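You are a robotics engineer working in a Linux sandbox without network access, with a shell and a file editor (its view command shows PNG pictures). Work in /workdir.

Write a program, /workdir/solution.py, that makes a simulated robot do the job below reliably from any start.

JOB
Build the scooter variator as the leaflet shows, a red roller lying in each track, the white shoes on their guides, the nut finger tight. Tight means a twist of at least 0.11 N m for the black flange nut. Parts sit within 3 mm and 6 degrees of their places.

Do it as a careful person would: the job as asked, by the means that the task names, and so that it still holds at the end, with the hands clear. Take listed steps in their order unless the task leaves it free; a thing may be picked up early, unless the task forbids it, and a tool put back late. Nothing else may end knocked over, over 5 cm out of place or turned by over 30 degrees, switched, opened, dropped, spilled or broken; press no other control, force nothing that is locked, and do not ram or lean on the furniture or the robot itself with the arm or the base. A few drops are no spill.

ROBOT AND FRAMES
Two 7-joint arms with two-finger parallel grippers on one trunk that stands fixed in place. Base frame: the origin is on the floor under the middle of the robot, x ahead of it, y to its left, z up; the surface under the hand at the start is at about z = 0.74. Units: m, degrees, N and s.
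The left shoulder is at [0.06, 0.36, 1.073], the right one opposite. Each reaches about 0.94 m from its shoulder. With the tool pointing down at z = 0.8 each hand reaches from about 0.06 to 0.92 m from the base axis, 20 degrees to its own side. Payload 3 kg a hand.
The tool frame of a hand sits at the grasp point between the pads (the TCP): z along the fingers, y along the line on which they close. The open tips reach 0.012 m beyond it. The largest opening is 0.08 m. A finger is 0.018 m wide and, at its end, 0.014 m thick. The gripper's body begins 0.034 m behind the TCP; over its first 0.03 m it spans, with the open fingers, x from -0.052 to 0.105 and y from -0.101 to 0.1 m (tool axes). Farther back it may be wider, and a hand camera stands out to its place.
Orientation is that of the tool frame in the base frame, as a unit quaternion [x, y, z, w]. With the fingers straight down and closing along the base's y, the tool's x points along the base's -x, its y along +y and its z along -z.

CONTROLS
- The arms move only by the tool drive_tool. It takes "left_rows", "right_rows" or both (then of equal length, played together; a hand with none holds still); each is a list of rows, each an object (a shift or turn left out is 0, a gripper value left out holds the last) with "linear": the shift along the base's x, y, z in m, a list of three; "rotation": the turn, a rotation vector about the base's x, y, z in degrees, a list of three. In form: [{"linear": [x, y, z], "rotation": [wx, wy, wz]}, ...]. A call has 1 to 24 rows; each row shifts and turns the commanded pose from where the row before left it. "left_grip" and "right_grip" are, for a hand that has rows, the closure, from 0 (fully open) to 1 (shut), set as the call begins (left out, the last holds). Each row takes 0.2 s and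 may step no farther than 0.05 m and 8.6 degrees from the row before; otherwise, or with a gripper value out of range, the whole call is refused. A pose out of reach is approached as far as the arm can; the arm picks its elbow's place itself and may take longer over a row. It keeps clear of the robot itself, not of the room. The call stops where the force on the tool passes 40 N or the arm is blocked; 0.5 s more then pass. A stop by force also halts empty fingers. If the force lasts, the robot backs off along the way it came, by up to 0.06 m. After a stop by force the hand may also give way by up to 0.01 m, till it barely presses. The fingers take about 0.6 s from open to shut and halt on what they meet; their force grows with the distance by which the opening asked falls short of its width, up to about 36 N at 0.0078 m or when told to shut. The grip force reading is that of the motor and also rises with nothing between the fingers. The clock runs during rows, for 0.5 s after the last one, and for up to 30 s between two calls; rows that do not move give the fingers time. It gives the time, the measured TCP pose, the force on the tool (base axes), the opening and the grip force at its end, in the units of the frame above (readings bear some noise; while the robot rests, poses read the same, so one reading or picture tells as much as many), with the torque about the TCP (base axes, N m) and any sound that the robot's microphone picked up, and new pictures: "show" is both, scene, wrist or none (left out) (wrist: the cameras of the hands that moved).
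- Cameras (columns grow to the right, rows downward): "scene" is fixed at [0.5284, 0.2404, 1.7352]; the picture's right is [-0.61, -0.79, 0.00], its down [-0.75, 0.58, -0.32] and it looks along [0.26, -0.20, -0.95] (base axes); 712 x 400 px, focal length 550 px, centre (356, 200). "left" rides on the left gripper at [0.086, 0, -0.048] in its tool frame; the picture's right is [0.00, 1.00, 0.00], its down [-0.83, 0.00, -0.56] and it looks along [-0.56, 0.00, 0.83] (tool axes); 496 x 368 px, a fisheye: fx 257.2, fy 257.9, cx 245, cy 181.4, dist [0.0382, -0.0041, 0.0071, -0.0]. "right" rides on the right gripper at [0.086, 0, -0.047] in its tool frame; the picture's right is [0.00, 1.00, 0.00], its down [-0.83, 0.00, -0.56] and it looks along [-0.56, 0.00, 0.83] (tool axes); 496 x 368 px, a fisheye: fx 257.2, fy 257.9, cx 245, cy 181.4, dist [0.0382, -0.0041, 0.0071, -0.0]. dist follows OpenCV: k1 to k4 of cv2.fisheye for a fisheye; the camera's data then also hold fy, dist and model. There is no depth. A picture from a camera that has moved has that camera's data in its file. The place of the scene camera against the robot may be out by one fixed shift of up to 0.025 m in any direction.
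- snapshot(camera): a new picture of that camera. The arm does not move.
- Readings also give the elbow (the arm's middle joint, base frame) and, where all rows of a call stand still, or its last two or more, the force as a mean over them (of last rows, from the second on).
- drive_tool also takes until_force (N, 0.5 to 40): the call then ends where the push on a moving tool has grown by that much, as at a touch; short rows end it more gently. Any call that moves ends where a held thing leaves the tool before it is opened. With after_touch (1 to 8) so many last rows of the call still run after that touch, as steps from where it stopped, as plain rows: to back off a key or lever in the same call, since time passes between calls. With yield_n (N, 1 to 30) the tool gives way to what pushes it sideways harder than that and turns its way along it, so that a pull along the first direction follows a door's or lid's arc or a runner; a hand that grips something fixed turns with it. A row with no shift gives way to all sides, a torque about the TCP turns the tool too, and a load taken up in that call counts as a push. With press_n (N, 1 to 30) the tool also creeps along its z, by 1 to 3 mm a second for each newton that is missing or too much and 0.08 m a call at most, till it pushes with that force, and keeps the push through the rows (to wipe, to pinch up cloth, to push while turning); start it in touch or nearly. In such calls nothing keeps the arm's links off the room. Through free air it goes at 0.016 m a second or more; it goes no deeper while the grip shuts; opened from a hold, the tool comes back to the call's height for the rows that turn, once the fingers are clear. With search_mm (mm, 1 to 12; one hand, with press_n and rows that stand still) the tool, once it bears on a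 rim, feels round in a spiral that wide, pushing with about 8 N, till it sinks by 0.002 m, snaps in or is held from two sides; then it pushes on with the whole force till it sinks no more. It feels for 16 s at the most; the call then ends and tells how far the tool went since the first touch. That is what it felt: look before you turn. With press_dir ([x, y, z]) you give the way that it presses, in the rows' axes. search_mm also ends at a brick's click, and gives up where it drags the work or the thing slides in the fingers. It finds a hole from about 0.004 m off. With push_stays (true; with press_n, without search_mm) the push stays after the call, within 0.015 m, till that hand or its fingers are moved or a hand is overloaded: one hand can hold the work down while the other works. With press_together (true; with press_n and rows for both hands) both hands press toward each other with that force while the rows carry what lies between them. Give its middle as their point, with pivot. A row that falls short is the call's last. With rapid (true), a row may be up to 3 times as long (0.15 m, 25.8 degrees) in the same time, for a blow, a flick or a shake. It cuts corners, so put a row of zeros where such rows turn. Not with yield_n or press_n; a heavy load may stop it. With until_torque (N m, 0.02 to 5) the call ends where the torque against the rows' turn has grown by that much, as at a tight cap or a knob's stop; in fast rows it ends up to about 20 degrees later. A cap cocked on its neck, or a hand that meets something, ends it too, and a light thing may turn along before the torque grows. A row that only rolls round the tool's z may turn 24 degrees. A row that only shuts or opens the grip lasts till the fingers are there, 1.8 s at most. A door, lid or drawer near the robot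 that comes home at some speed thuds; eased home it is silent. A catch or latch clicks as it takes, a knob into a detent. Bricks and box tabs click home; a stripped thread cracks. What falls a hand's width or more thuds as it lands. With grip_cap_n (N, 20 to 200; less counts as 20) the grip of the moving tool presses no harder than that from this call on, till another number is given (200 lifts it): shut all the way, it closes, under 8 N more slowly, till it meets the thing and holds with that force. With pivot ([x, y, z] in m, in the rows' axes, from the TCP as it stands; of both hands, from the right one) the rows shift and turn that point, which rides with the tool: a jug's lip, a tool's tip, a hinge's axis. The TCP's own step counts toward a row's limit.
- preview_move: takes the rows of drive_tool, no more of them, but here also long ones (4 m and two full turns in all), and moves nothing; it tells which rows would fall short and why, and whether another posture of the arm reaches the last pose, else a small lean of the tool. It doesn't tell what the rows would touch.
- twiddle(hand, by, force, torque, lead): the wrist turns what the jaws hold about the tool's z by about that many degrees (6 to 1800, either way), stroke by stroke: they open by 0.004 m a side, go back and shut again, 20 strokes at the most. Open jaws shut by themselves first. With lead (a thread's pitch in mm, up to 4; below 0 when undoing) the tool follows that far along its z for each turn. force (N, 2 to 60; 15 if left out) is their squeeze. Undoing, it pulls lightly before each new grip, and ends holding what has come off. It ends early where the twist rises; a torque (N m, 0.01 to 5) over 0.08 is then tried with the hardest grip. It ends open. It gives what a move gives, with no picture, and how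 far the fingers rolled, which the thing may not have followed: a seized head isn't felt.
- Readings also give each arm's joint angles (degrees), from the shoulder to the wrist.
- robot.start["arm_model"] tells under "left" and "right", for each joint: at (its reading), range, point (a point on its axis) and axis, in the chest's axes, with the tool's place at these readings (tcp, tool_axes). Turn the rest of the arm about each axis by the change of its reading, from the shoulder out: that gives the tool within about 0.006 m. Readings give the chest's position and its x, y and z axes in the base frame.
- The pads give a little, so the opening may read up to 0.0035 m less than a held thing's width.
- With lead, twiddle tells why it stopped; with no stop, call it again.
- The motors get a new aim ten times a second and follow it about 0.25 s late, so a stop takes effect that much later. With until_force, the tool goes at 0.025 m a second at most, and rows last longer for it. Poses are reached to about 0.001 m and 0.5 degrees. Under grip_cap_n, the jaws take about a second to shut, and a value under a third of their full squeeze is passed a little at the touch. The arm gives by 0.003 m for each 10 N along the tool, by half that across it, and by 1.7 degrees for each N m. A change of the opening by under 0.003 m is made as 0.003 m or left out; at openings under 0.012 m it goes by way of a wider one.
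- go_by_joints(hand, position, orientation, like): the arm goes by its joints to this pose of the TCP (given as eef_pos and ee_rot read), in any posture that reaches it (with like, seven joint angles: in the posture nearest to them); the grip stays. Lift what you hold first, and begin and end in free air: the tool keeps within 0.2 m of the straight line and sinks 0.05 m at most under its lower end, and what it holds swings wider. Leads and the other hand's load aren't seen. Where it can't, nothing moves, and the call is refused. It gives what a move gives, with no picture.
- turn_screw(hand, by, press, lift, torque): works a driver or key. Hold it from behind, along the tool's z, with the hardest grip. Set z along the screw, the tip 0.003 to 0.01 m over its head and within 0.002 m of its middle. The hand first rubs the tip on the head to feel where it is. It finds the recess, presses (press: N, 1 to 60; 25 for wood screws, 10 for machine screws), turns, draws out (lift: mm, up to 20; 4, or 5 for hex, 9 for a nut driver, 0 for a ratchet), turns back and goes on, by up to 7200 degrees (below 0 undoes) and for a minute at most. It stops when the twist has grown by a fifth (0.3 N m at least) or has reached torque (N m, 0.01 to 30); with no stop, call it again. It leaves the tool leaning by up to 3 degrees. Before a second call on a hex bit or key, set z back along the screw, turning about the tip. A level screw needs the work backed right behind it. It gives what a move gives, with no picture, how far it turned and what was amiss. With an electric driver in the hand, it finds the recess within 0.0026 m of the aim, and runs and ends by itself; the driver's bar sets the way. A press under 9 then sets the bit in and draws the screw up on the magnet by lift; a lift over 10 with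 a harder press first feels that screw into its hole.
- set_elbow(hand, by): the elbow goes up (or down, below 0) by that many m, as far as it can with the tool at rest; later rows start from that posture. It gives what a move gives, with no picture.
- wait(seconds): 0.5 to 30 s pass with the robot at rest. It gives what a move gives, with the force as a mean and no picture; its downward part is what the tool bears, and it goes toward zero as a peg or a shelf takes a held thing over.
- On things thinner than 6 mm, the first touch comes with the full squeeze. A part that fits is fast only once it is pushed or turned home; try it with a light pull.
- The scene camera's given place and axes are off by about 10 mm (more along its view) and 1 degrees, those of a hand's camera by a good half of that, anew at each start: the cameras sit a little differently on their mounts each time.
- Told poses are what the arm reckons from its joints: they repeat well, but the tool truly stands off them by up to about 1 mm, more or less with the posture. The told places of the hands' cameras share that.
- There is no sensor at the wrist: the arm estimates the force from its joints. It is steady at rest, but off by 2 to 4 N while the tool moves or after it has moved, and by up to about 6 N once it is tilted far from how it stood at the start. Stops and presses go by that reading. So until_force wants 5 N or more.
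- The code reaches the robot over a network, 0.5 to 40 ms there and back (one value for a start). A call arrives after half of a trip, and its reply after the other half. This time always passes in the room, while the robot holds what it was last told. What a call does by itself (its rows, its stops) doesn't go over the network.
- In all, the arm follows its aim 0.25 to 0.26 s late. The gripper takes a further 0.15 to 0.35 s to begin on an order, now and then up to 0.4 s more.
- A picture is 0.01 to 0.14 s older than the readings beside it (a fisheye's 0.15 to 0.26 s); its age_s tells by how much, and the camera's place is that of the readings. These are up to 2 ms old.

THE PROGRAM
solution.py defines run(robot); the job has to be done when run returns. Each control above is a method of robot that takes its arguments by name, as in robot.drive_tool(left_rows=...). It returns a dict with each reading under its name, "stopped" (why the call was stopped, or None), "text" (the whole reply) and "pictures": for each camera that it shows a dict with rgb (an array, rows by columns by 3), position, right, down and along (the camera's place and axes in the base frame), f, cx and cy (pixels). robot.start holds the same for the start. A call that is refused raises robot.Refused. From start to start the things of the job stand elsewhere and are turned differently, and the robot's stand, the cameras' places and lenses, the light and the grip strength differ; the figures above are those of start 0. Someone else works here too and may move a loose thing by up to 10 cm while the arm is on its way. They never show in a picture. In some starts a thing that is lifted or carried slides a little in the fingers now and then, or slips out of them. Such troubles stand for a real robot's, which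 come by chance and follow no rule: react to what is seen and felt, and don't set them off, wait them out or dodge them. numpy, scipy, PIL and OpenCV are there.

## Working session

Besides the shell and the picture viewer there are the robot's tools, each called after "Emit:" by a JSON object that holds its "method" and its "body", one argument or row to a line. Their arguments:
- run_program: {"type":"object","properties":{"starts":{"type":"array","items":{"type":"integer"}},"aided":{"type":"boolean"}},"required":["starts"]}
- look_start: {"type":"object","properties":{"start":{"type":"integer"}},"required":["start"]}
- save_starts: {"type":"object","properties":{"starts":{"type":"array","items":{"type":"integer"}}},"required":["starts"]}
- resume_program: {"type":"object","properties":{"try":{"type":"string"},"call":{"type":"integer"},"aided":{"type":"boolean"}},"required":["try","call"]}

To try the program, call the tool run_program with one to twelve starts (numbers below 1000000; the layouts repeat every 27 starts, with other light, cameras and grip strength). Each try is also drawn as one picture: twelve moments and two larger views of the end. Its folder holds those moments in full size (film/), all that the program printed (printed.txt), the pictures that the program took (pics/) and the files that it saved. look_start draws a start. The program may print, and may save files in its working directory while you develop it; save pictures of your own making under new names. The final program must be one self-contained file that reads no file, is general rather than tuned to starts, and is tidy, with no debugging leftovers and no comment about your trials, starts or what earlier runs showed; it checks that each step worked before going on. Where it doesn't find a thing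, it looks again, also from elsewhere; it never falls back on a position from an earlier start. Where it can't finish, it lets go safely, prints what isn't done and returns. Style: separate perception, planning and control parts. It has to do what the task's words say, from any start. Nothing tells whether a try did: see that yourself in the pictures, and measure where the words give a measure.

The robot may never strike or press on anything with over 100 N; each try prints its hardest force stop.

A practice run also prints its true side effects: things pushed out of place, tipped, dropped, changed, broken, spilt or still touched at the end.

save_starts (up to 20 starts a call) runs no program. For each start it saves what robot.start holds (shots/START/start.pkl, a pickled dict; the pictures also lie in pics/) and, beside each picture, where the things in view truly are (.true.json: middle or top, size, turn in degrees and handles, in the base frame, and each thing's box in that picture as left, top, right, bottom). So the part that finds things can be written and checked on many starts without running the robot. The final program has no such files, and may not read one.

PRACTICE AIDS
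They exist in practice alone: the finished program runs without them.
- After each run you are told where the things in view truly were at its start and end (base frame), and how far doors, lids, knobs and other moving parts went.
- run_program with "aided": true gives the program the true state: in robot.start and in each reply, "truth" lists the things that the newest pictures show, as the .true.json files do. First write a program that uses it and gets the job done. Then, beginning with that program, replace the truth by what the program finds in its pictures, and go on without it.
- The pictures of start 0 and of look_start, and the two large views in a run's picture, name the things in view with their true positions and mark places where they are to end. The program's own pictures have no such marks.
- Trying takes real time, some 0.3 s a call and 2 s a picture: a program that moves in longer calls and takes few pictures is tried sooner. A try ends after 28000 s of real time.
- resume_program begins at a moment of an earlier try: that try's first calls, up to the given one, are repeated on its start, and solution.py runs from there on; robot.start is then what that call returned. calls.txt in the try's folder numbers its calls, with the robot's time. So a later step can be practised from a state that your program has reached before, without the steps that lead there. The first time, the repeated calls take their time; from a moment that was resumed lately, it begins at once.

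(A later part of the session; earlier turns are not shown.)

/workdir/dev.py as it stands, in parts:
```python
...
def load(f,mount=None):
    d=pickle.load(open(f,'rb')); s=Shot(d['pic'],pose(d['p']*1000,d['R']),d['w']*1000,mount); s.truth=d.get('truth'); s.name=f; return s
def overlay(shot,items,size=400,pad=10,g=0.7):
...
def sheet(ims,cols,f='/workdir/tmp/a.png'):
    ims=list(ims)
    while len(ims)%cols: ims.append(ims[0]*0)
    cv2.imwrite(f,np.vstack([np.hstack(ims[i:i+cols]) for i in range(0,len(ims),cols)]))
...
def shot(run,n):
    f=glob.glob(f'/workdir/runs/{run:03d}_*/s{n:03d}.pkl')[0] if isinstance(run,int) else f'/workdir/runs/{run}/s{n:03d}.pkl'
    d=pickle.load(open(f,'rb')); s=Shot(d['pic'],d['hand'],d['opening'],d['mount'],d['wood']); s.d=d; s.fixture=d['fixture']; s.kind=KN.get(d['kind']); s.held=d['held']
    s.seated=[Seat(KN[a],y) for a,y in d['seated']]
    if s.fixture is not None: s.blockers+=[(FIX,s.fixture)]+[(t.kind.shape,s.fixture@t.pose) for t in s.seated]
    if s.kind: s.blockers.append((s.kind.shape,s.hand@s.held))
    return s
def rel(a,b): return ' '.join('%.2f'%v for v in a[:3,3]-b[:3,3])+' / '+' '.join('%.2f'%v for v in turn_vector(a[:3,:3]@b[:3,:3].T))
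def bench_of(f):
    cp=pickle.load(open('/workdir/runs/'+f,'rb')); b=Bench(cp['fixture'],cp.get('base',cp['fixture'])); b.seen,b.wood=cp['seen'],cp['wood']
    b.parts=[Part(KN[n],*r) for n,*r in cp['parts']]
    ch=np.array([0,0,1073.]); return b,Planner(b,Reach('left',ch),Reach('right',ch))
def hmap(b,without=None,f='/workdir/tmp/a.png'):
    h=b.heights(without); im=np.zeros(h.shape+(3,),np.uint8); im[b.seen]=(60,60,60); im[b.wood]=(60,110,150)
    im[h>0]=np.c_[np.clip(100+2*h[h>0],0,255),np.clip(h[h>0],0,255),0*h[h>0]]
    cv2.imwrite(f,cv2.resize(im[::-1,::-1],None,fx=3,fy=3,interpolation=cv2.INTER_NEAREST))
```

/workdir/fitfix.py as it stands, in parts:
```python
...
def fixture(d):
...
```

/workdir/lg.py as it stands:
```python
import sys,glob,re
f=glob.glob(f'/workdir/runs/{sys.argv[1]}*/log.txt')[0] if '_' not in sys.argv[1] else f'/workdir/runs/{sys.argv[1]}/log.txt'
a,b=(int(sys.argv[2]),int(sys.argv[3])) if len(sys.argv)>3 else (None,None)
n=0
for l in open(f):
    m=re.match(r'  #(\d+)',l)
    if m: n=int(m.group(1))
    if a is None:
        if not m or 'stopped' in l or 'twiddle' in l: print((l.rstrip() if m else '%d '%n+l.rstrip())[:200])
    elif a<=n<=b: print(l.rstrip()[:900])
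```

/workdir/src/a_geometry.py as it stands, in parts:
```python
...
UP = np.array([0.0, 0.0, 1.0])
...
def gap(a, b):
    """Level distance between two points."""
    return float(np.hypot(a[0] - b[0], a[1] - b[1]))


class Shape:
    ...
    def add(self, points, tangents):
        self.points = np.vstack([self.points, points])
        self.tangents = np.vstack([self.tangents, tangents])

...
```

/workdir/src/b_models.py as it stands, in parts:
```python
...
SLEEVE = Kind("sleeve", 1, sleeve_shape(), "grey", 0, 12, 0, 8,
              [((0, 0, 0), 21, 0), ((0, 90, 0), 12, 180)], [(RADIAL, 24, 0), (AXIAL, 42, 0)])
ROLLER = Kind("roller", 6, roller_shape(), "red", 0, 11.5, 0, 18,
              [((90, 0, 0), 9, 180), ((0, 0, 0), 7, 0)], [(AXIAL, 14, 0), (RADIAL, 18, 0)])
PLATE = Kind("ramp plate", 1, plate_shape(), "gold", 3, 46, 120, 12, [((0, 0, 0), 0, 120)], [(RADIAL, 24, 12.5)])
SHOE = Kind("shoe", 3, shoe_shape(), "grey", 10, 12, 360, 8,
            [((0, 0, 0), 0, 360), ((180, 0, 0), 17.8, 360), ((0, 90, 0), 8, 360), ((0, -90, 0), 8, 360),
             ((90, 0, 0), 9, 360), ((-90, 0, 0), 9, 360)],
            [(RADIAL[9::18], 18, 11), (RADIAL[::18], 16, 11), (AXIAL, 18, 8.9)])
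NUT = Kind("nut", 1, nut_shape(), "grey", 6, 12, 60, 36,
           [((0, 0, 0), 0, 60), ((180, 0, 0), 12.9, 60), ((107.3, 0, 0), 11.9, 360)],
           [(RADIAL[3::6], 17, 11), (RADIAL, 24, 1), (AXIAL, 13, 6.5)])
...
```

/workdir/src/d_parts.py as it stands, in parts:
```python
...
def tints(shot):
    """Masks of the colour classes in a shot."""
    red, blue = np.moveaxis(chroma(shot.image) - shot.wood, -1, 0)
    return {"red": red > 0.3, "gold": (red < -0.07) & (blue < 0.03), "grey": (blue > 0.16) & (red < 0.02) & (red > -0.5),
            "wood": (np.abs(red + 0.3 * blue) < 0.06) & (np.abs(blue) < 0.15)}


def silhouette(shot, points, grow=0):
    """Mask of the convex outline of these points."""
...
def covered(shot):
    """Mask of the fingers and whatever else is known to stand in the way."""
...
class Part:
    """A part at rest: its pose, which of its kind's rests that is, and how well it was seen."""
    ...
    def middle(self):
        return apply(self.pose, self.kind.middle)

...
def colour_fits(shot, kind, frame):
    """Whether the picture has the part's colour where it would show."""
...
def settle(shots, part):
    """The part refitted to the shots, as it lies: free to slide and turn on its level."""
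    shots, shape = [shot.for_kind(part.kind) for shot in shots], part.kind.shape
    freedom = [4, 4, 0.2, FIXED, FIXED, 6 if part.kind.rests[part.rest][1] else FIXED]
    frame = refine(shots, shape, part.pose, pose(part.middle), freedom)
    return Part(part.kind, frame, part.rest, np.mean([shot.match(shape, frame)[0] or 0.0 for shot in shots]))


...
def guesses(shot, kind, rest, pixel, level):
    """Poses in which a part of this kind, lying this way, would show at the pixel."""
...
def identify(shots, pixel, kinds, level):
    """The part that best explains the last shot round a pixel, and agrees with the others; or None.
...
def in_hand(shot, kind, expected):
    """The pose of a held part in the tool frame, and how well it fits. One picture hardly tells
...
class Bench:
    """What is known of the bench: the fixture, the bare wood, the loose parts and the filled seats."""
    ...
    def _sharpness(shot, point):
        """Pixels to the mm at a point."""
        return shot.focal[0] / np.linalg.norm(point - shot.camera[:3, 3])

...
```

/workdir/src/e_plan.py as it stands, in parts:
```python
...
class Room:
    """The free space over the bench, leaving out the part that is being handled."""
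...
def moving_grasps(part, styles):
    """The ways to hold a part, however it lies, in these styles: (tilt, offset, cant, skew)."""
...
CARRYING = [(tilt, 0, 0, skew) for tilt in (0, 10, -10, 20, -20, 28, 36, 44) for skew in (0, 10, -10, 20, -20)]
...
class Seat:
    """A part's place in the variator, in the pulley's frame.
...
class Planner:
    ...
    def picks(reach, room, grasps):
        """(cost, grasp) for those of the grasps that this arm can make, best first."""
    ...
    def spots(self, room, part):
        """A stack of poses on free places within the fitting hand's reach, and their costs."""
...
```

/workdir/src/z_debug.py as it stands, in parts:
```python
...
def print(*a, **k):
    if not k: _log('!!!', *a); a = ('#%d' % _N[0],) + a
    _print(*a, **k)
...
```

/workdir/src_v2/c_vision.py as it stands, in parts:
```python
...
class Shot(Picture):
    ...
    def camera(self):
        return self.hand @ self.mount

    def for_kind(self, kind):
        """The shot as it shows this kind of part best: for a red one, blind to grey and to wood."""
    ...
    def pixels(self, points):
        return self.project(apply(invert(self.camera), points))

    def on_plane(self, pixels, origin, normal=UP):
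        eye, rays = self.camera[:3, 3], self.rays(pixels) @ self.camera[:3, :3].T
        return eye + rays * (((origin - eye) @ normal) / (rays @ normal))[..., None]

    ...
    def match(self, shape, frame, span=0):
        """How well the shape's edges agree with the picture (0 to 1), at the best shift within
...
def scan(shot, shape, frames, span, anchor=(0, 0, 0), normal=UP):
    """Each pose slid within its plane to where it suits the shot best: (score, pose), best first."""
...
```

View /workdir/runs/020_start5/film.png

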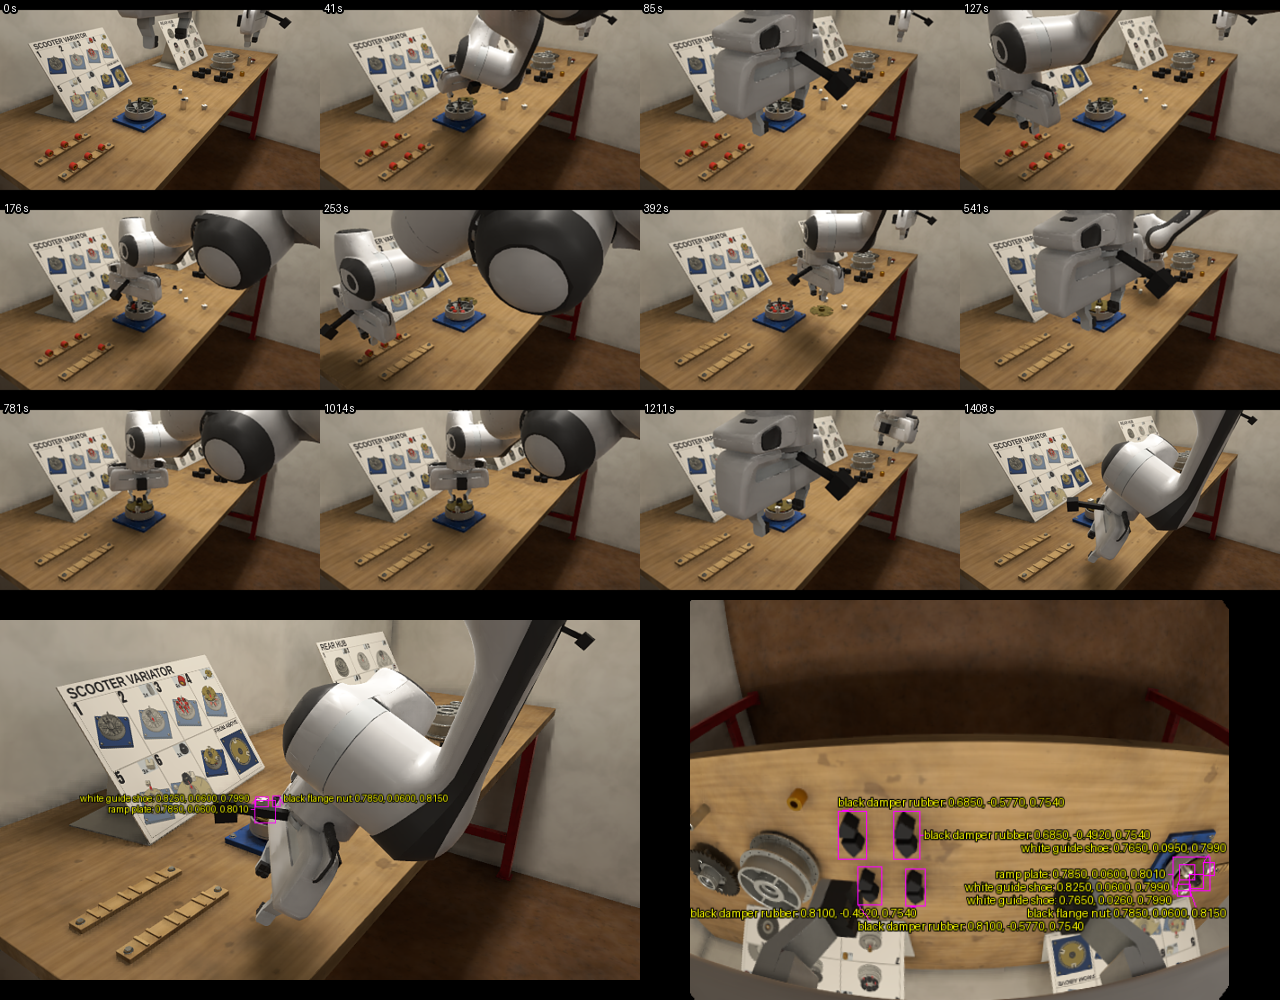

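```bash
cd /workdir; sed -n '360,367p' runs/020_start5/calls.txt | cut -c1-300; python lg.py 020_start5 94 103 | cut -c1-250; python lg.py 020_start5 124 131 | cut -c1-250; echo; python lg.py 020_start4 156 164 | cut -c1-250; python lg.py 020_start4 | grep -A12 "=== fit shoe 120" | cut -c1-300
```

```text
360 720.4 s twiddle
361 780.5 s twiddle
362 819.8 s twiddle
363 887.1 s twiddle
364 951.2 s twiddle
365 1014.2 s twiddle
366 1079.8 s twiddle
367 1081.3 s drive_tool
  #94 l 3 left_grip=0.38 | 785.7 82.8 845.0 F -2.2 -0.7 0.7 w50.2
  #95 l 1 show=wrist | 785.7 82.8 845.0 F -2.2 -0.7 0.7 w50.2
 fixture 0.1 0.3 0.2 / -0.1 0.0 -0.0 0.80
 check roller 90 1 True 0.64 -0.4 0.1 -0.2 / 0.0 -0.1 0.3 true -0.8 1.0 -1.4 yaw -91
=== fit roller 150 call 95 clock 182.3
pick left roller 0 756.8 265.3 750.6 w14 yaw -87 tilt 0 cant 0 skew 0 off 4 stretch 625
  #96 l 7 left_grip=0.68 | 757.5 260.9 865.5 F -0.9 -1.0 0.6 w26.0
  #97 l 1 show=wrist | 757.5 260.9 865.6 F -0.9 -1.0 0.6 w26.0
  #98 l 3 | 757.0 260.7 801.8 F -1.4 -0.4 -0.5 w26.0
  #99 l 1 show=wrist | 756.9 260.5 802.0 F -1.4 -0.5 -0.5 w26.0
 seen roller 0 756.5 279.7 758.5 0.82 true -1.5 0.3 -1.5 yaw -90
!!! Setback: the roller is not as it was.
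=== recover roller 150 call 99 clock 187.2
  #100 l 3 left_grip=0.6 | 756.9 260.4 802.0 F -1.2 0.1 0.1 w32.1
  #101 l 2 | 757.2 260.6 832.1 F -2.1 0.3 1.7 w32.1
  #102 l 7 left_grip=0.0 | 769.5 218.2 877.9 F 0.8 -0.1 -0.2 w79.6
  #103 l 1 show=wrist | 769.5 218.1 878.3 F 0.1 0.2 0.2 w79.6
known: rol(856,279,759)0.72 ram(855,-76,745)0.69 sho(625,-148,752)0.57 sho(717,-168,752)0.58 sho(783,-239,752)0.66 rol(857,380,759)0.84 rol(856,329,759)0.80 rol(757,280,759)0.82
pick left roller 0 756.5 279.7 758.5 w14 yaw -90 tilt 0 cant 0 skew 0 off 4 stretch 622
  #124 l 1 show=wrist | 754.9 26.0 857.7 F 1.2 1.3 0.3 w80.0
 fixture 0.4 0.2 0.2 / -0.1 -0.0 -0.0 0.83
 check roller 150 2 True 0.58 -0.0 0.1 -0.5 / 0.0 -0.0 0.0 true -0.7 1.0 -1.1 yaw -30
=== fit roller 210 call 124 clock 228.4
pick left roller 0 856.2 329.2 758.6 w14 yaw -85 tilt 0 cant -6 skew 0 off 4 stretch 696
  #125 l 18 left_grip=0.68 | 844.3 324.6 872.1 F -0.6 0.8 -0.3 w26.2
  #126 l 1 show=wrist | 844.5 324.1 872.4 F -0.6 0.6 -0.3 w26.2
  #127 l 3 | 851.9 324.5 809.5 F -1.5 -0.8 -0.2 w26.2
  #128 l 1 show=wrist | 851.9 324.5 809.5 F -1.5 -0.9 0.1 w26.2
 seen roller 0 858.4 323.9 750.6 0.75 true -3.4 6.1 6.4 yaw -90
  #129 l 2 | 855.0 319.2 783.4 F -0.9 -1.3 -0.1 w26.2
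  #130 l 6 til_force=8 | 857.0 318.6 766.4 F -1.5 -0.4 1.4 w26.2 stopped in row 6 (left hand): the force on the tool changed by as much as was asked; the c
!!! Setback: the fingers met something at the roller.
=== recover roller 210 call 130 clock 240.1
  #131 l 3 left_grip=0.6 | 857.1 318.7 766.4 F -1.3 -0.3 0.8 w32.1

  #156 l 11 left_grip=0.0 | 768.2 20.2 868.6 F 0.6 0.9 -0.7 w80.1
  #157 l 1 show=wrist | 768.2 20.1 868.7 F 0.7 0.8 -0.6 w80.1
 fixture -0.4 0.3 -0.0 / 0.0 0.0 0.0 0.81
 check roller 270 2 True 0.57 0.2 0.0 -0.0 / -0.0 0.0 0.5 true -0.5 -0.6 -0.8 yaw -90
=== fit roller 330 call 157 clock 290.4
pick left roller 0 863.4 275.3 749.8 w18 yaw 6 tilt -10 cant 0 skew 0 off 0 stretch 697
  #158 l 22 left_grip=0.62 | 843.8 272.1 860.5 F 2.2 -3.4 1.1 w30.4
  #159 l 1 show=wrist | 844.7 272.9 860.3 F 3.0 -2.7 1.5 w30.4
  #160 l 3 | 854.8 273.9 798.4 F 2.1 -0.7 -0.7 w30.4
  #161 l 1 show=wrist | 854.8 273.9 798.8 F 2.3 -0.7 -0.2 w30.4
 seen roller 0 856.4 279.9 757.8 0.82 true -0.4 0.1 -0.8 yaw -90
  #162 l 2 | 851.0 279.5 789.0 F 2.2 0.1 0.1 w30.4
  #163 l 6 til_force=8 | 855.1 280.2 765.8 F 2.0 0.3 1.6 w30.4 stopped in row 6 (left hand): the force on the tool changed by as much as was asked; the c
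!!! Setback: the fingers met something at the roller.
=== recover roller 330 call 163 clock 306.1
  #164 l 3 left_grip=0.55 | 855.1 280.1 765.8 F 2.2 0.6 1.4 w36.4
245 === fit shoe 120 call 245 clock 458.2
245 pick right shoe 0 739.3 -61.5 750.8 w16 yaw 91 tilt 0 cant 0 skew 0 off 0 stretch 663
251  seen shoe 0 741.3 -63.6 750.8 0.81 true -1.3 0.6 -1.8 yaw 2
255 put right shoe 0 689.3 -67.4 750.8
  #257 r 9 til_force=6 | 689.7 -66.6 756.3 F -1.6 -0.3 0.7 w15.3 stopped in row 9 (right hand): the force on the tool changed by as much as was asked; the
259 pick left shoe 0 689.3 -67.4 750.8 w18 yaw -180 tilt 0 cant 0 skew 0 off 0 stretch 681
265  seen shoe 0 689.8 -65.9 750.8 0.79 true -0.8 -1.1 -1.8 yaw -1
271  in hand 0.1 -0.1 0.0 / 0.0 0.2 -0.1 0.89 true 0.8 -1.1 -2.5 yaw 120
271  fixture -0.1 -0.2 -0.0 / 0.0 0.0 0.0 0.73
273  in hand -0.1 -0.0 -0.0 / 0.0 0.1 0.0 0.86 true 0.5 -0.9 -1.4 yaw 120
273  fixture -0.0 -0.5 0.1 / 0.0 0.0 -0.0 0.70
  #275 l 6 til_force=7 | 765.5 94.6 810.8 F 2.7 -2.5 3.3 w17.4 stopped in row 6 (left hand): the force on the tool changed by as much as was asked; the c
279  fixture -0.3 -0.2 0.0 / -0.0 0.0 0.1 0.67
```

```bash
cd /workdir; cat > t17.py <<'EOF'
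from dev import *
far,near=shot('020_start5',126),shot('020_start5',128); lv=far.fixture[2,3]
px=near.pixels(np.array([856.2,329.2,758.6])); ims=[]
for top in (0,8):
    tried=scan(near.for_kind(ROLLER),ROLLER.shape,guesses(near,ROLLER,0,px,lv+top),25,ROLLER.middle)
    for sc,f in tried[:3]:
        p=settle([far,near],Part(ROLLER,f,0)); print(top,'%.2f'%sc,f[:3,3],'->',p.middle,[s.for_kind(ROLLER).match(ROLLER.shape,p.pose)[0] for s in (far,near)],colour_fits(near,ROLLER,p.pose))
    p=settle([far,near],Part(ROLLER,tried[0][1],0)); ims+=[overlay(s,[(ROLLER.shape,p.pose)],300) for s in (far,near)]
sheet(ims,4)
EOF
python t17.py;  python lg.py 020_start4 278 284 | cut -c1-350
```

```text
0 0.74 [858.26 324.01 750.57] -> [858.18 325.13 750.58] [0.728084921836853, 0.7199066877365112] True
0 0.71 [858.34 323.29 750.57] -> [857.85 324.59 750.59] [0.722937822341919, 0.6971458792686462] True
0 0.60 [858.82 324.02 750.57] -> [858.32 325.05 750.56] [0.6574026346206665, 0.5537453889846802] True
8 0.74 [856.59 330.52 758.57] -> [856.48 329.53 758.53] [0.7357306480407715, 0.7631555795669556] True
8 0.70 [856.66 329.85 758.57] -> [856.33 329.47 758.54] [0.7248351573944092, 0.7309883832931519] True
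8 0.51 [857.11 330.52 758.57] -> [856.7  330.51 758.56] [0.5782811641693115, 0.45134955644607544] True
  #278 l 3 left_grip=0.38 | 765.0 94.6 855.8 F 3.2 -0.3 -0.1 w50.4
  #279 l 1 show=wrist | 765.0 94.6 855.8 F 3.1 -0.2 -0.2 w50.4
 fixture -0.3 -0.2 0.0 / -0.0 0.0 0.1 0.67
 check shoe 120 1 True 0.81 0.2 0.3 0.0 / 0.1 -0.0 -0.9 true 0.7 -1.5 -2.1 yaw 119
=== fit shoe 240 call 279 clock 524.3
!!! Setback: the shoe is out of reach.
=== recover shoe 240 call 279 clock 524.3
  #280 l 3 left_grip=0.3 | 765.0 94.6 855.8 F 3.1 -0.3 -0.1 w56.4
  #281 l 2 | 765.2 94.4 886.1 F 0.7 -0.8 -0.9 w56.4
  #282 l 14 left_grip=0.0 | 746.3 54.5 889.4 F 1.6 -0.8 -1.9 w80.1
  #283 l 1 show=wrist | 746.3 54.4 889.7 F 1.5 -0.8 -2.0 w80.1
known: nut(764,-309,747)0.77 nut(622,-274,747)0.45
  #284 l 6 left_grip=0.0 | 626.5 21.0 919.3 F 2.2 1.0 0.9 w80.1
```

View /workdir/tmp/a.png

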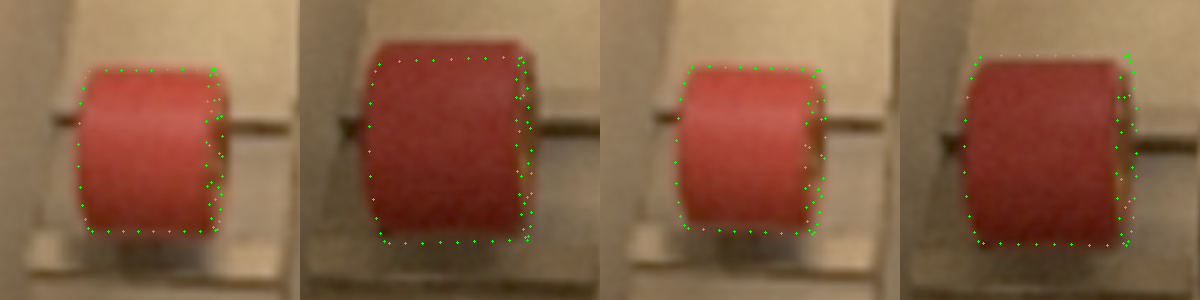

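```bash
cd /workdir; cat > t17.py <<'EOF'
from dev import *
b,P=bench_of('020_start4/cp245.pkl'); b.seated=[Seat(PLATE)]
print([(p.kind.name,p.middle,p.score) for p in b.parts])
p=[p for p in b.parts if p.middle[1]<-260 and p.kind is SHOE][0]; room=Room(b,p)
print(len(P.picks(P.helper,room,moving_grasps(p,CARRYING))), len(P.spots(room,p)[0]))
hmap(b,p,'/workdir/tmp/b.png')
ims=[]
for n in (58,60):
    s=shot('020_start1',n); h,sc=in_hand(s,SLEEVE,s.held)
    print(sc,s.match(SLEEVE.shape,s.hand@s.held)[0],rel(h,s.held))
    ims+=[overlay(s,[(SLEEVE.shape,s.hand@s.held)],420),overlay(s,[(SLEEVE.shape,s.hand@h)],420)]
ims+=[cv2.resize(cv2.imread('tmp/b.png'),(420,420)),cv2.resize(shot('020_start4',283).rgb[::-1,::-1,::-1],(420,420))]
sheet(ims,3)
EOF
python t17.py
```

```text
[('nut', array([ 764.22, -309.44,  746.8 ]), np.float64(0.7718755006790161)), ('shoe', array([958.61, -49.69, 748.62]), np.float64(0.6575495600700378)), ('shoe', array([739.26, -61.52, 750.81]), np.float64(0.6315094828605652)), ('nut', array([ 622.12, -273.95,  746.82]), np.float64(0.4504992663860321))]Traceback (most recent call last):
  File "/workdir/t17.py", line 4, in <module>
    p=[p for p in b.parts if p.middle[1]<-260 and p.kind is SHOE][0]; room=Room(b,p)
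      ~~~~~~~~~~~~~~~~~~~~~~~~~~~~~~~~~~~~~~~~~~~~~~~~~~~~~~~~~~~^^^
IndexError: list index out of range
```

View /workdir/tmp/a.png

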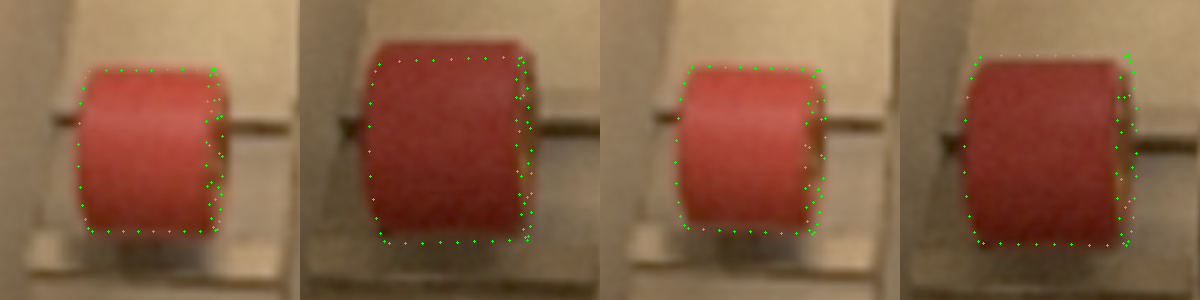

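```bash
cd /workdir; cat > t18.py <<'EOF'
# features of every hypothesis that identify() weighs, true or false
from dev import *
import sys,os
from multiprocessing import Pool
NAME={'pulley sleeve':SLEEVE,'ramp plate':PLATE,'red roller weight':ROLLER,'white guide shoe':SHOE,'black flange nut':NUT}
def feats(s,p):
    masks,whole=tints(s),silhouette(s,p.points); cov=covered(s); inner=whole&~cov
    ring=silhouette(s,p.points,6)&~silhouette(s,p.points,2)&~cov; around=silhouette(s,p.points,12)&masks['wood']&~inner
    if inner.sum()<20 or not around.any() or not ring.any(): return None
    light=s.image/np.median(s.image[around],0); L=light[inner]
    return [p.score,Bench._sharpness(s,p.middle),masks[p.kind.tint][inner].mean(),masks['wood'][inner].mean(),masks['wood'][ring].mean(),masks['grey'][ring].mean(),*np.percentile(L[:,0],[15,50,85]),*np.percentile(L[:,2],[15,50,70,90])]
def job(a):
    run,n=a; s=shot(run,n); out=[]
    if s.fixture is None or s.kind or not s.d['truth']: return out
    lv=s.fixture[2,3]; masks=tints(s)
    cnt,lab,st,cen=cv2.connectedComponentsWithStats((masks['grey']&~covered(s)).astype(np.uint8))
    for k in range(1,cnt):
        pl=s.on_plane(cen[k],(lv+10)*UP); sh=Bench._sharpness(s,pl); area=st[k,4]/sh**2
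        if st[k,4]<15 or sh<0.6 or not 0.3<area/144<10 or not(560<pl[0]<1000 and -440<pl[1]<470) or pl[2]>s.camera[2,3]: continue
        for kind in (SLEEVE,SHOE,NUT):
            for rest in range(len(kind.rests)):
                span=int(sh*(20 if kind is SLEEVE and rest else 11))+2
                tr=scan(s,kind.shape,guesses(s,kind,rest,cen[k],lv),span,kind.middle)[:2]
                if not tr: continue
                p=max((settle([s],Part(kind,f,rest)) for _,f in tr),key=lambda p:p.score)
                if p.score<0.4: continue
                f=feats(s,p)
                if f is None: continue
                near=[t for t in s.d['truth'] if t['name'] in NAME and gap(np.array(t['centre'])*1e3,p.middle)<22]
                t=min(near,key=lambda t:gap(np.array(t['centre'])*1e3,p.middle)) if near else None
                what='none' if t is None else NAME[t['name']].name+('' if gap(np.array(t['centre'])*1e3,p.middle)<5 else '~')+('L' if t['name']=='pulley sleeve' and t['centre'][2]<0.756 else '')
                out.append((run,n,k,kind.name,rest,what,p.middle,f))
    return out
if __name__=='__main__':
    A=[]
    for run in sys.argv[1:]:
        ns=sorted(int(f[-7:-4]) for f in glob.glob(f'runs/{run}/s*.pkl')); A+=[(run,n) for i,n in enumerate(ns) if 9<=i<14 or i%4==0]
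    R=sum(Pool(2).map(job,A,1),[]); pickle.dump(R,open('tmp/feats.pkl','wb')); print(len(A),len(R))
EOF
export OMP_NUM_THREADS=1; time python t18.py 016_start1 016_start2 020_start1 020_start3 020_start4 020_start5
cat > t19.py <<'EOF'
import pickle,numpy as np,collections
np.set_printoptions(precision=2,suppress=True,linewidth=170)
R=pickle.load(open('tmp/feats.pkl','rb')); G=collections.defaultdict(list)
for r in R: G[r[3],min(r[4],1),r[5]].append(r[7])
print('score sharp tint woodin woodring greyring R15 R50 R85 B15 B50 B70 B90')
for k in sorted(G):
    v=np.array(G[k]); print(k,len(v))
    for q in ((0,50,100) if len(v)>2 else (50,)): print('   ',np.percentile(v,q,axis=0))
EOF
python t19.py
```

```text
154 1603
score sharp tint woodin woodring greyring R15 R50 R85 B15 B50 B70 B90
('nut', 0, 'none') 40
    [0.4  0.59 0.09 0.27 0.8  0.   0.14 0.66 0.82 0.14 0.81 0.89 1.13]
    [0.44 0.97 0.17 0.79 0.98 0.   0.82 1.16 1.3  0.94 1.3  1.36 1.46]
    [0.63 1.44 0.68 0.89 1.   0.1  1.21 1.54 1.86 1.32 1.82 1.89 3.32]
('nut', 0, 'nut') 33
    [0.61 0.6  0.23 0.07 1.   0.   0.08 0.25 0.47 0.13 0.32 0.47 0.69]
    [0.73 0.99 0.79 0.19 1.   0.   0.18 0.35 0.63 0.25 0.53 0.76 0.88]
    [0.87 2.06 0.92 0.74 1.   0.   0.58 0.9  1.02 0.68 1.54 1.74 2.01]
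('nut', 0, 'nut~') 1
    [0.63 0.72 0.32 0.64 1.   0.   0.18 0.28 0.68 0.2  0.33 0.52 0.87]
('nut', 0, 'shoe') 16
    [0.4  0.65 0.12 0.18 0.71 0.   0.43 0.68 0.87 0.52 0.79 0.87 0.98]
    [0.44 0.88 0.52 0.41 0.93 0.06 0.64 0.86 1.48 0.7  1.03 1.56 2.66]
    [0.53 1.33 0.8  0.82 1.   0.29 0.92 1.39 1.69 1.01 2.24 2.84 2.96]
('nut', 0, 'shoe~') 8
    [0.41 0.65 0.1  0.18 0.87 0.   0.49 0.7  0.9  0.53 0.8  0.88 0.96]
    [0.43 0.86 0.75 0.22 1.   0.   0.84 1.31 1.65 0.99 2.04 2.64 2.8 ]
    [0.49 1.42 0.8  0.89 1.   0.13 0.89 1.42 1.75 1.02 2.36 2.95 3.04]
('nut', 0, 'sleeve~') 13
    [0.44 0.83 0.45 0.01 0.33 0.01 0.15 0.35 0.83 0.11 0.41 0.89 1.13]
    [0.57 0.99 0.51 0.43 0.86 0.13 0.26 0.57 0.94 0.21 0.83 1.16 1.52]
    [0.75 1.26 0.99 0.53 0.99 0.61 0.75 0.97 2.09 0.83 1.37 2.74 3.58]
('nut', 1, 'none') 147
    [0.4  0.63 0.   0.   0.47 0.   0.14 0.49 0.74 0.11 0.78 0.9  0.98]
    [0.47 1.01 0.21 0.76 0.97 0.   0.8  1.17 1.31 0.97 1.29 1.38 1.53]
    [0.83 2.34 1.   1.   1.   0.52 1.49 1.58 2.28 2.03 2.7  2.82 4.7 ]
('nut', 1, 'nut') 36
    [0.42 0.6  0.22 0.08 0.75 0.   0.09 0.27 0.56 0.1  0.33 0.54 0.8 ]
    [0.57 0.91 0.74 0.24 1.   0.   0.23 0.45 0.85 0.35 0.69 0.83 1.06]
    [0.88 2.1  0.91 0.75 1.   0.25 0.58 0.92 1.03 0.71 1.49 1.76 1.95]
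('nut', 1, 'nut~') 22
    [0.43 0.62 0.18 0.12 0.85 0.   0.15 0.26 0.57 0.17 0.35 0.55 0.83]
    [0.59 0.96 0.67 0.3  1.   0.   0.19 0.35 0.69 0.24 0.51 0.73 0.94]
    [0.7  1.47 0.85 0.78 1.   0.14 0.38 0.56 0.96 0.58 0.91 0.97 1.06]
('nut', 1, 'roller~') 4
    [0.47 0.8  0.01 0.3  0.68 0.04 1.   1.23 1.35 0.55 0.72 1.   1.29]
    [0.51 0.83 0.02 0.3  0.7  0.04 1.05 1.27 1.41 0.57 0.77 1.01 1.3 ]
    [0.53 0.84 0.03 0.33 0.71 0.05 1.07 1.28 1.43 0.59 0.84 1.09 1.34]
('nut', 1, 'shoe') 54
    [0.4  0.75 0.47 0.06 0.86 0.   0.56 0.78 1.3  0.63 1.14 1.42 2.02]
    [0.45 0.93 0.7  0.25 1.   0.   0.8  1.24 1.65 0.89 1.88 2.66 2.78]
    [0.68 1.4  0.94 0.49 1.   0.13 0.97 1.66 1.83 1.1  2.82 3.1  3.18]
('nut', 1, 'shoe~') 22
    [0.4  0.66 0.09 0.19 0.75 0.   0.42 0.72 0.8  0.49 0.79 0.96 1.03]
    [0.43 0.94 0.63 0.35 1.   0.   0.72 0.98 1.5  0.85 1.26 2.12 2.75]
    [0.55 1.56 0.72 0.89 1.   0.23 0.97 1.29 1.68 1.08 2.02 2.72 2.9 ]
('nut', 1, 'sleeve~') 23
    [0.43 0.83 0.51 0.01 0.46 0.   0.15 0.38 0.71 0.1  0.53 0.95 1.08]
    [0.6  1.   0.62 0.34 0.95 0.05 0.32 0.65 0.93 0.31 0.9  1.27 1.54]
    [0.81 1.28 0.99 0.44 1.   0.51 0.68 0.93 1.93 0.78 1.36 2.66 3.39]
('nut', 1, 'sleeve~L') 1
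    [0.47 1.15 1.   0.   0.41 0.56 1.01 1.3  2.76 1.73 2.28 2.7  5.63]
('shoe', 0, 'none') 35
    [0.4  0.66 0.1  0.42 0.81 0.   0.43 0.84 0.95 0.49 1.14 1.2  1.33]
    [0.43 1.03 0.15 0.81 0.99 0.   0.87 1.17 1.33 0.95 1.3  1.38 1.62]
    [0.68 2.33 0.56 0.88 1.   0.19 1.1  1.55 1.7  1.34 1.79 1.87 3.04]
('shoe', 0, 'nut') 3
    [0.4  1.   0.71 0.17 0.72 0.08 0.17 0.41 0.77 0.22 0.7  0.93 1.05]
    [0.42 1.09 0.77 0.2  0.85 0.13 0.38 0.71 0.87 0.49 1.08 1.29 1.52]
    [0.42 1.1  0.79 0.27 0.91 0.27 0.57 0.82 0.91 0.65 1.09 1.44 1.71]
('shoe', 0, 'nut~') 11
    [0.4  0.62 0.2  0.15 0.86 0.   0.11 0.24 0.45 0.14 0.33 0.42 0.67]
    [0.43 0.91 0.69 0.28 0.98 0.02 0.17 0.29 0.62 0.19 0.43 0.61 0.92]
    [0.48 1.41 0.84 0.76 1.   0.12 0.41 0.57 0.94 0.61 0.95 1.02 1.18]
('shoe', 0, 'roller~') 3
    [0.41 0.97 0.08 0.13 0.77 0.   0.81 1.15 1.29 0.34 0.69 0.96 1.21]
    [0.41 1.14 0.14 0.21 0.78 0.   0.83 1.17 1.36 0.35 0.98 1.19 1.4 ]
    [0.47 1.21 0.17 0.25 0.83 0.06 0.96 1.17 1.38 0.55 0.98 1.25 1.49]
('shoe', 0, 'shoe') 87
    [0.43 0.64 0.37 0.02 0.99 0.   0.36 0.69 0.8  0.41 0.83 1.01 1.04]
    [0.63 0.98 0.78 0.16 1.   0.   0.72 1.31 1.64 0.92 2.02 2.64 2.79]
    [0.91 2.04 0.97 0.57 1.   0.   1.16 1.75 1.9  1.76 2.9  3.07 3.26]
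('shoe', 0, 'shoe~') 2
    [0.5  0.7  0.52 0.45 0.97 0.02 0.54 0.89 1.25 0.63 1.12 1.29 2.49]
('shoe', 0, 'sleeve') 1
    [0.43 0.89 0.52 0.47 0.71 0.27 0.47 0.9  1.33 0.45 0.98 1.67 2.61]
('shoe', 0, 'sleeve~') 1
    [0.41 1.14 0.98 0.01 0.34 0.63 0.64 0.77 1.73 0.76 1.04 2.04 3.05]
('shoe', 0, 'sleeve~L') 1
    [0.45 1.15 0.98 0.02 0.73 0.27 0.99 1.28 2.16 1.66 2.19 2.56 5.05]
('shoe', 1, 'none') 370
    [0.4  0.64 0.02 0.   0.61 0.   0.14 0.47 0.7  0.11 0.77 0.9  1.  ]
    [0.47 1.01 0.19 0.78 0.97 0.   0.83 1.16 1.32 0.98 1.3  1.39 1.56]
    [0.73 2.49 1.   0.97 1.   0.38 1.31 1.55 2.56 1.49 2.71 2.85 5.17]
('shoe', 1, 'nut') 50
    [0.4  0.6  0.21 0.09 0.61 0.   0.07 0.24 0.45 0.11 0.32 0.46 0.7 ]
    [0.48 1.07 0.77 0.21 0.93 0.07 0.23 0.41 0.84 0.33 0.69 0.95 1.11]
    [0.59 2.12 0.89 0.75 1.   0.39 0.57 0.9  1.01 0.65 1.48 1.82 2.09]
('shoe', 1, 'nut~') 57
    [0.4  0.69 0.27 0.09 0.64 0.   0.07 0.25 0.47 0.11 0.33 0.46 0.67]
    [0.47 0.91 0.74 0.23 1.   0.   0.18 0.34 0.66 0.25 0.51 0.74 0.92]
    [0.61 2.17 0.86 0.71 1.   0.35 0.54 0.83 1.   0.63 1.05 1.64 2.07]
('shoe', 1, 'roller~') 32
    [0.4  0.64 0.02 0.04 0.67 0.   0.6  0.81 1.03 0.15 0.33 0.44 1.07]
    [0.46 1.02 0.1  0.55 0.78 0.   0.85 1.15 1.36 0.59 1.06 1.13 1.32]
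    [0.75 1.66 0.23 0.86 1.   0.14 1.08 1.36 1.5  1.19 1.51 1.63 2.5 ]
('shoe', 1, 'shoe') 240
    [0.4  0.64 0.29 0.01 0.75 0.   0.33 0.69 0.8  0.35 0.8  0.94 1.04]
    [0.49 1.05 0.8  0.15 0.99 0.   0.79 1.41 1.66 0.96 2.23 2.69 2.8 ]
    [0.73 2.03 0.99 0.68 1.   0.25 1.15 1.85 1.95 1.75 3.2  3.27 3.35]
('shoe', 1, 'shoe~') 71
    [0.4  0.63 0.22 0.1  0.65 0.   0.43 0.65 0.89 0.44 0.76 0.86 1.  ]
    [0.46 0.95 0.62 0.34 0.95 0.02 0.73 1.03 1.51 0.92 1.39 2.23 2.66]
    [0.62 2.1  0.86 0.77 1.   0.32 1.21 1.75 1.87 1.59 2.95 3.07 3.34]
('shoe', 1, 'sleeve') 1
    [0.62 1.14 0.95 0.03 0.38 0.58 0.69 0.86 2.04 0.77 1.14 2.34 3.49]
('shoe', 1, 'sleeve~') 43
    [0.4  0.68 0.22 0.01 0.15 0.02 0.14 0.31 0.7  0.11 0.33 0.88 1.04]
    [0.47 0.95 0.56 0.4  0.8  0.19 0.33 0.62 0.94 0.33 0.84 1.12 1.5 ]
    [0.62 1.29 0.98 0.77 0.97 0.8  0.81 0.95 2.11 0.88 1.23 2.84 3.54]
('shoe', 1, 'sleeve~L') 4
    [0.43 1.14 0.97 0.   0.65 0.3  0.99 1.27 2.28 1.65 2.17 2.55 5.09]
    [0.51 1.14 0.98 0.01 0.66 0.33 1.02 1.3  2.3  1.69 2.21 2.59 5.15]
    [0.6  1.15 0.99 0.02 0.69 0.34 1.04 1.34 2.33 1.73 2.23 2.64 5.2 ]
('sleeve', 0, 'none') 11
    [0.41 0.84 0.06 0.5  0.95 0.   0.17 0.48 0.94 0.2  0.77 0.91 0.97]
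    [0.44 1.07 0.25 0.73 1.   0.   0.33 0.88 1.01 0.52 0.93 0.98 1.03]
    [0.47 1.71 0.47 0.94 1.   0.04 0.99 1.26 1.4  1.11 1.32 1.39 1.48]
('sleeve', 0, 'nut') 3
    [0.43 0.94 0.44 0.36 1.   0.   0.56 0.82 0.94 0.8  0.96 1.12 1.41]
    [0.43 1.15 0.55 0.43 1.   0.   0.59 0.84 0.96 0.87 0.98 1.14 1.78]
    [0.47 2.11 0.62 0.55 1.   0.   0.65 0.91 0.98 0.93 1.08 1.52 1.82]
('sleeve', 0, 'nut~') 5
    [0.42 0.86 0.36 0.48 1.   0.   0.28 0.69 0.91 0.5  0.9  0.96 1.  ]
    [0.45 0.95 0.48 0.5  1.   0.   0.45 0.76 0.96 0.76 0.93 0.98 1.04]
    [0.51 1.08 0.49 0.63 1.   0.   0.51 0.84 0.98 0.79 0.95 0.99 1.08]
('sleeve', 0, 'shoe') 2
    [0.42 1.04 0.57 0.41 1.   0.   0.86 1.   1.49 0.91 1.26 2.25 2.58]
('sleeve', 0, 'shoe~') 4
    [0.43 0.85 0.35 0.4  1.   0.   0.75 0.92 1.5  0.78 0.99 1.45 2.55]
    [0.44 0.94 0.45 0.54 1.   0.   0.79 0.96 1.55 0.84 1.08 1.91 2.63]
    [0.5  1.05 0.58 0.64 1.   0.   0.84 1.03 1.63 0.87 1.38 2.38 2.66]
('sleeve', 0, 'sleeve') 19
    [0.58 0.69 0.28 0.14 0.86 0.   0.24 0.7  0.83 0.15 0.65 0.82 1.02]
    [0.7  0.92 0.36 0.63 1.   0.   0.43 0.76 0.89 0.46 0.81 0.94 1.24]
    [0.77 1.4  0.84 0.71 1.   0.1  0.77 1.02 2.06 0.88 1.38 2.64 3.61]
('sleeve', 1, 'none') 83
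    [0.4  0.62 0.   0.   0.66 0.   0.22 0.5  0.59 0.18 0.74 1.01 1.05]
    [0.53 1.01 0.09 0.88 0.96 0.   0.87 1.07 1.3  0.92 1.15 1.33 1.52]
    [0.77 2.31 1.   1.   1.   0.32 1.26 1.62 1.75 2.1  2.86 2.92 2.97]
('sleeve', 1, 'nut~') 8
    [0.4  0.6  0.11 0.6  1.   0.   0.18 0.55 1.   0.23 0.67 0.97 0.99]
    [0.47 0.81 0.33 0.66 1.   0.   0.23 0.93 1.03 0.36 0.94 1.01 1.05]
    [0.59 1.14 0.38 0.87 1.   0.   0.29 0.95 1.08 0.48 0.97 1.05 1.11]
('sleeve', 1, 'roller') 1
    [0.43 0.82 0.   0.64 0.96 0.04 0.88 1.01 1.29 0.55 0.94 1.   1.11]
('sleeve', 1, 'roller~') 19
    [0.41 0.62 0.03 0.53 0.83 0.   0.66 1.01 1.29 0.37 0.98 1.1  1.27]
    [0.46 1.   0.06 0.66 0.95 0.   0.93 1.21 1.4  0.66 1.17 1.36 1.49]
    [0.59 1.57 0.2  0.9  1.   0.   1.24 1.53 1.64 1.41 1.72 1.79 2.52]
('sleeve', 1, 'shoe') 4
    [0.42 0.65 0.24 0.64 1.   0.   0.55 0.85 1.1  0.59 0.9  1.03 2.1 ]
    [0.5  0.73 0.28 0.7  1.   0.   0.59 0.9  1.23 0.71 0.95 1.16 2.4 ]
    [0.61 0.86 0.35 0.74 1.   0.   0.82 1.01 1.47 0.83 1.08 1.31 2.58]
('sleeve', 1, 'shoe~') 11
    [0.41 0.65 0.12 0.37 0.8  0.   0.43 0.73 0.9  0.52 0.82 0.94 1.02]
    [0.45 0.96 0.31 0.65 1.   0.   0.7  0.98 1.45 0.8  1.01 1.13 2.61]
    [0.61 2.06 0.58 0.83 1.   0.01 0.97 1.03 1.64 0.98 1.06 2.51 2.88]
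('sleeve', 1, 'sleeveL') 1
    [0.5  1.15 0.85 0.14 1.   0.   0.89 1.17 1.68 1.3  1.99 2.4  3.49]
real	2m16.332s
user	4m24.970s
sys	0m0.311s
```

```bash
cd /workdir; cat > t19.py <<'EOF'
from dev import *
R=pickle.load(open('tmp/feats.pkl','rb')); ims=[]
def crop(r,txt):
    s=shot(r[0],r[1]); c=s.pixels(r[6]); h=int(26*r[7][1])+4
    im=cv2.getRectSubPix(np.ascontiguousarray(s.rgb[:,:,::-1]),(2*h,2*h),tuple(c)); im=cv2.resize(im[::-1,::-1],(150,150),interpolation=cv2.INTER_CUBIC)
    cv2.putText(im,txt,(2,145),0,0.4,(0,255,255),1); cv2.putText(im,'%s %d'%(r[0][-1],r[1]),(2,12),0,0.4,(0,255,255),1); return im
sel=lambda k,rest,w:[r for r in R if r[3]==k and min(r[4],1)==rest and r[5]==w]
for r in sorted(sel('shoe',0,'shoe'),key=lambda r:r[7][11])[:10]: ims.append(crop(r,'s%.2f t%.2f B%.1f'%(r[7][0],r[7][2],r[7][11])))
for r in sorted(sel('shoe',0,'shoe'),key=lambda r:r[7][0])[:10]: ims.append(crop(r,'s%.2f t%.2f B%.1f'%(r[7][0],r[7][2],r[7][11])))
for r in sorted(sel('nut',0,'nut'),key=lambda r:-r[7][7])[:5]+sorted(sel('nut',0,'nut'),key=lambda r:r[7][2])[:5]: ims.append(crop(r,'s%.2f t%.2f R%.1f'%(r[7][0],r[7][2],r[7][7])))
seen=set(); L=[]
for r in sorted([r for r in R if r[5]=='none' and r[7][2]>0.3],key=lambda r:-r[7][0]):
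    if r[:3] not in seen: seen.add(r[:3]); L.append(r)
for r in L[:20]: ims.append(crop(r,'%s%d s%.2f t%.2f w%.2f'%(r[3][:2],r[4],r[7][0],r[7][2],r[7][4])))
sheet(ims,10)
EOF
python t19.py
```

```text
(no output)
```

View /workdir/tmp/a.png

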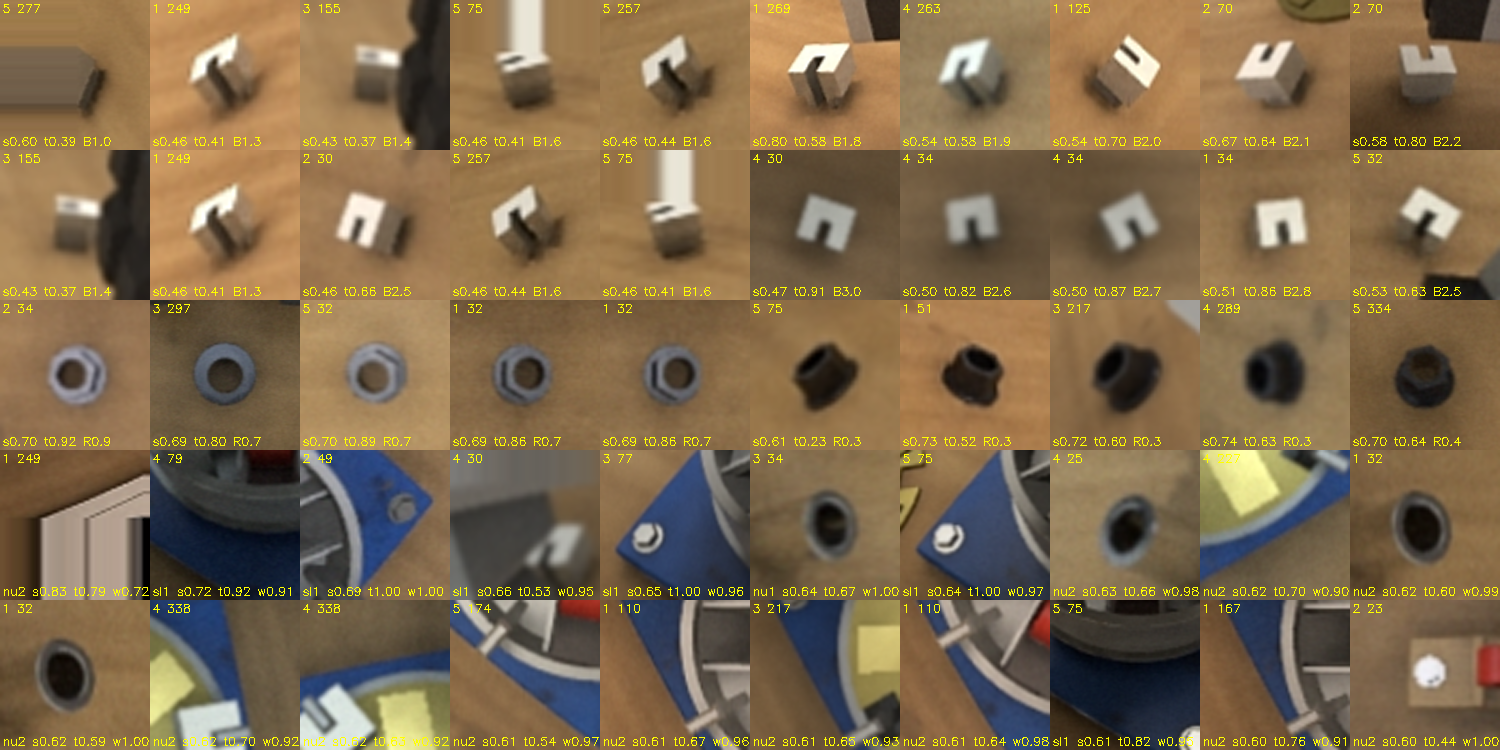

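```bash
cd /workdir; cat > t17.py <<'EOF'
from dev import *
ims=[]
for n in (58,60):
    s=shot('020_start1',n); h,sc=in_hand(s,SLEEVE,s.held)
    print(sc,s.match(SLEEVE.shape,s.hand@s.held)[0],rel(h,s.held))
    ims+=[overlay(s,[(SLEEVE.shape,s.hand@s.held)],420),overlay(s,[(SLEEVE.shape,s.hand@h)],420)]
sheet(ims,4)
EOF
python t17.py; grep -h "in hand" runs/020_start[345]/log.txt | awk '{printf "%s %s %s %s %s | ",$3,$4,$5,$8,$10} NR%6==0{print ""}'
```

```text
0.730715811252594 0.7248372435569763 -0.09 0.28 0.00 / -0.16 -0.05 0.00
0.6398087739944458 0.5419036746025085 -3.05 0.07 2.54 / -0.12 3.94 0.00
0.3 0.1 0.0 0.1 0.60 | -3.4 -0.1 1.2 1.8 0.78 | -1.0 0.1 0.1 0.2 0.67 | -0.1 -0.0 0.1 0.1 0.66 | -0.1 0.0 0.1 -0.1 0.74 | -2.0 -0.1 -0.2 0.5 0.81 | 
-0.0 -0.0 -0.0 -0.0 0.82 | -2.0 -0.1 0.0 0.4 0.85 | -0.0 -0.0 -0.0 -0.0 0.91 | -1.9 -0.0 -0.1 0.1 0.89 | -0.2 0.0 -0.0 -0.0 0.88 | 0.1 0.0 0.0 0.0 0.61 | 
-3.9 -0.0 1.0 -0.4 0.86 | -0.8 -0.0 -0.0 -0.2 0.65 | 0.0 -0.0 0.0 -0.1 0.59 | 0.2 0.1 0.0 0.4 0.55 | -1.4 0.0 0.9 -0.3 0.63 | 0.1 0.0 -0.0 0.0 0.72 | 
-0.3 -0.1 0.0 0.1 0.84 | -0.0 0.0 0.0 0.0 0.76 | 0.1 -0.1 0.0 0.2 0.89 | -0.1 -0.0 -0.0 0.1 0.86 | -0.0 -0.2 0.0 0.1 0.82 | -0.0 0.0 0.0 0.1 0.84 | 
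0.8 -0.1 0.0 0.1 0.80 | 0.1 0.0 0.0 0.2 0.77 | -0.2 -0.1 -0.0 0.1 0.73 | -0.0 -0.1 -0.0 0.0 0.71 | -0.6 -0.0 0.1 0.2 0.75 | -0.1 -0.1 0.1 -0.0 0.71 | 
-0.1 -0.0 0.1 -0.0 0.79 | -1.6 -0.1 -0.0 0.1 0.85 | -0.1 -0.0 -0.0 -0.0 0.85 | -0.3 -0.0 -0.0 0.1 0.86 | -0.0 -0.0 0.0 0.1 0.85 | -0.6 -0.1 -0.0 0.1 0.88 | 
-0.0 -0.0 -0.0 -0.0 0.90 | 0.3 -0.1 0.0 -0.0 0.85 | -0.0 -0.0 0.0 0.0 0.84 | 
```

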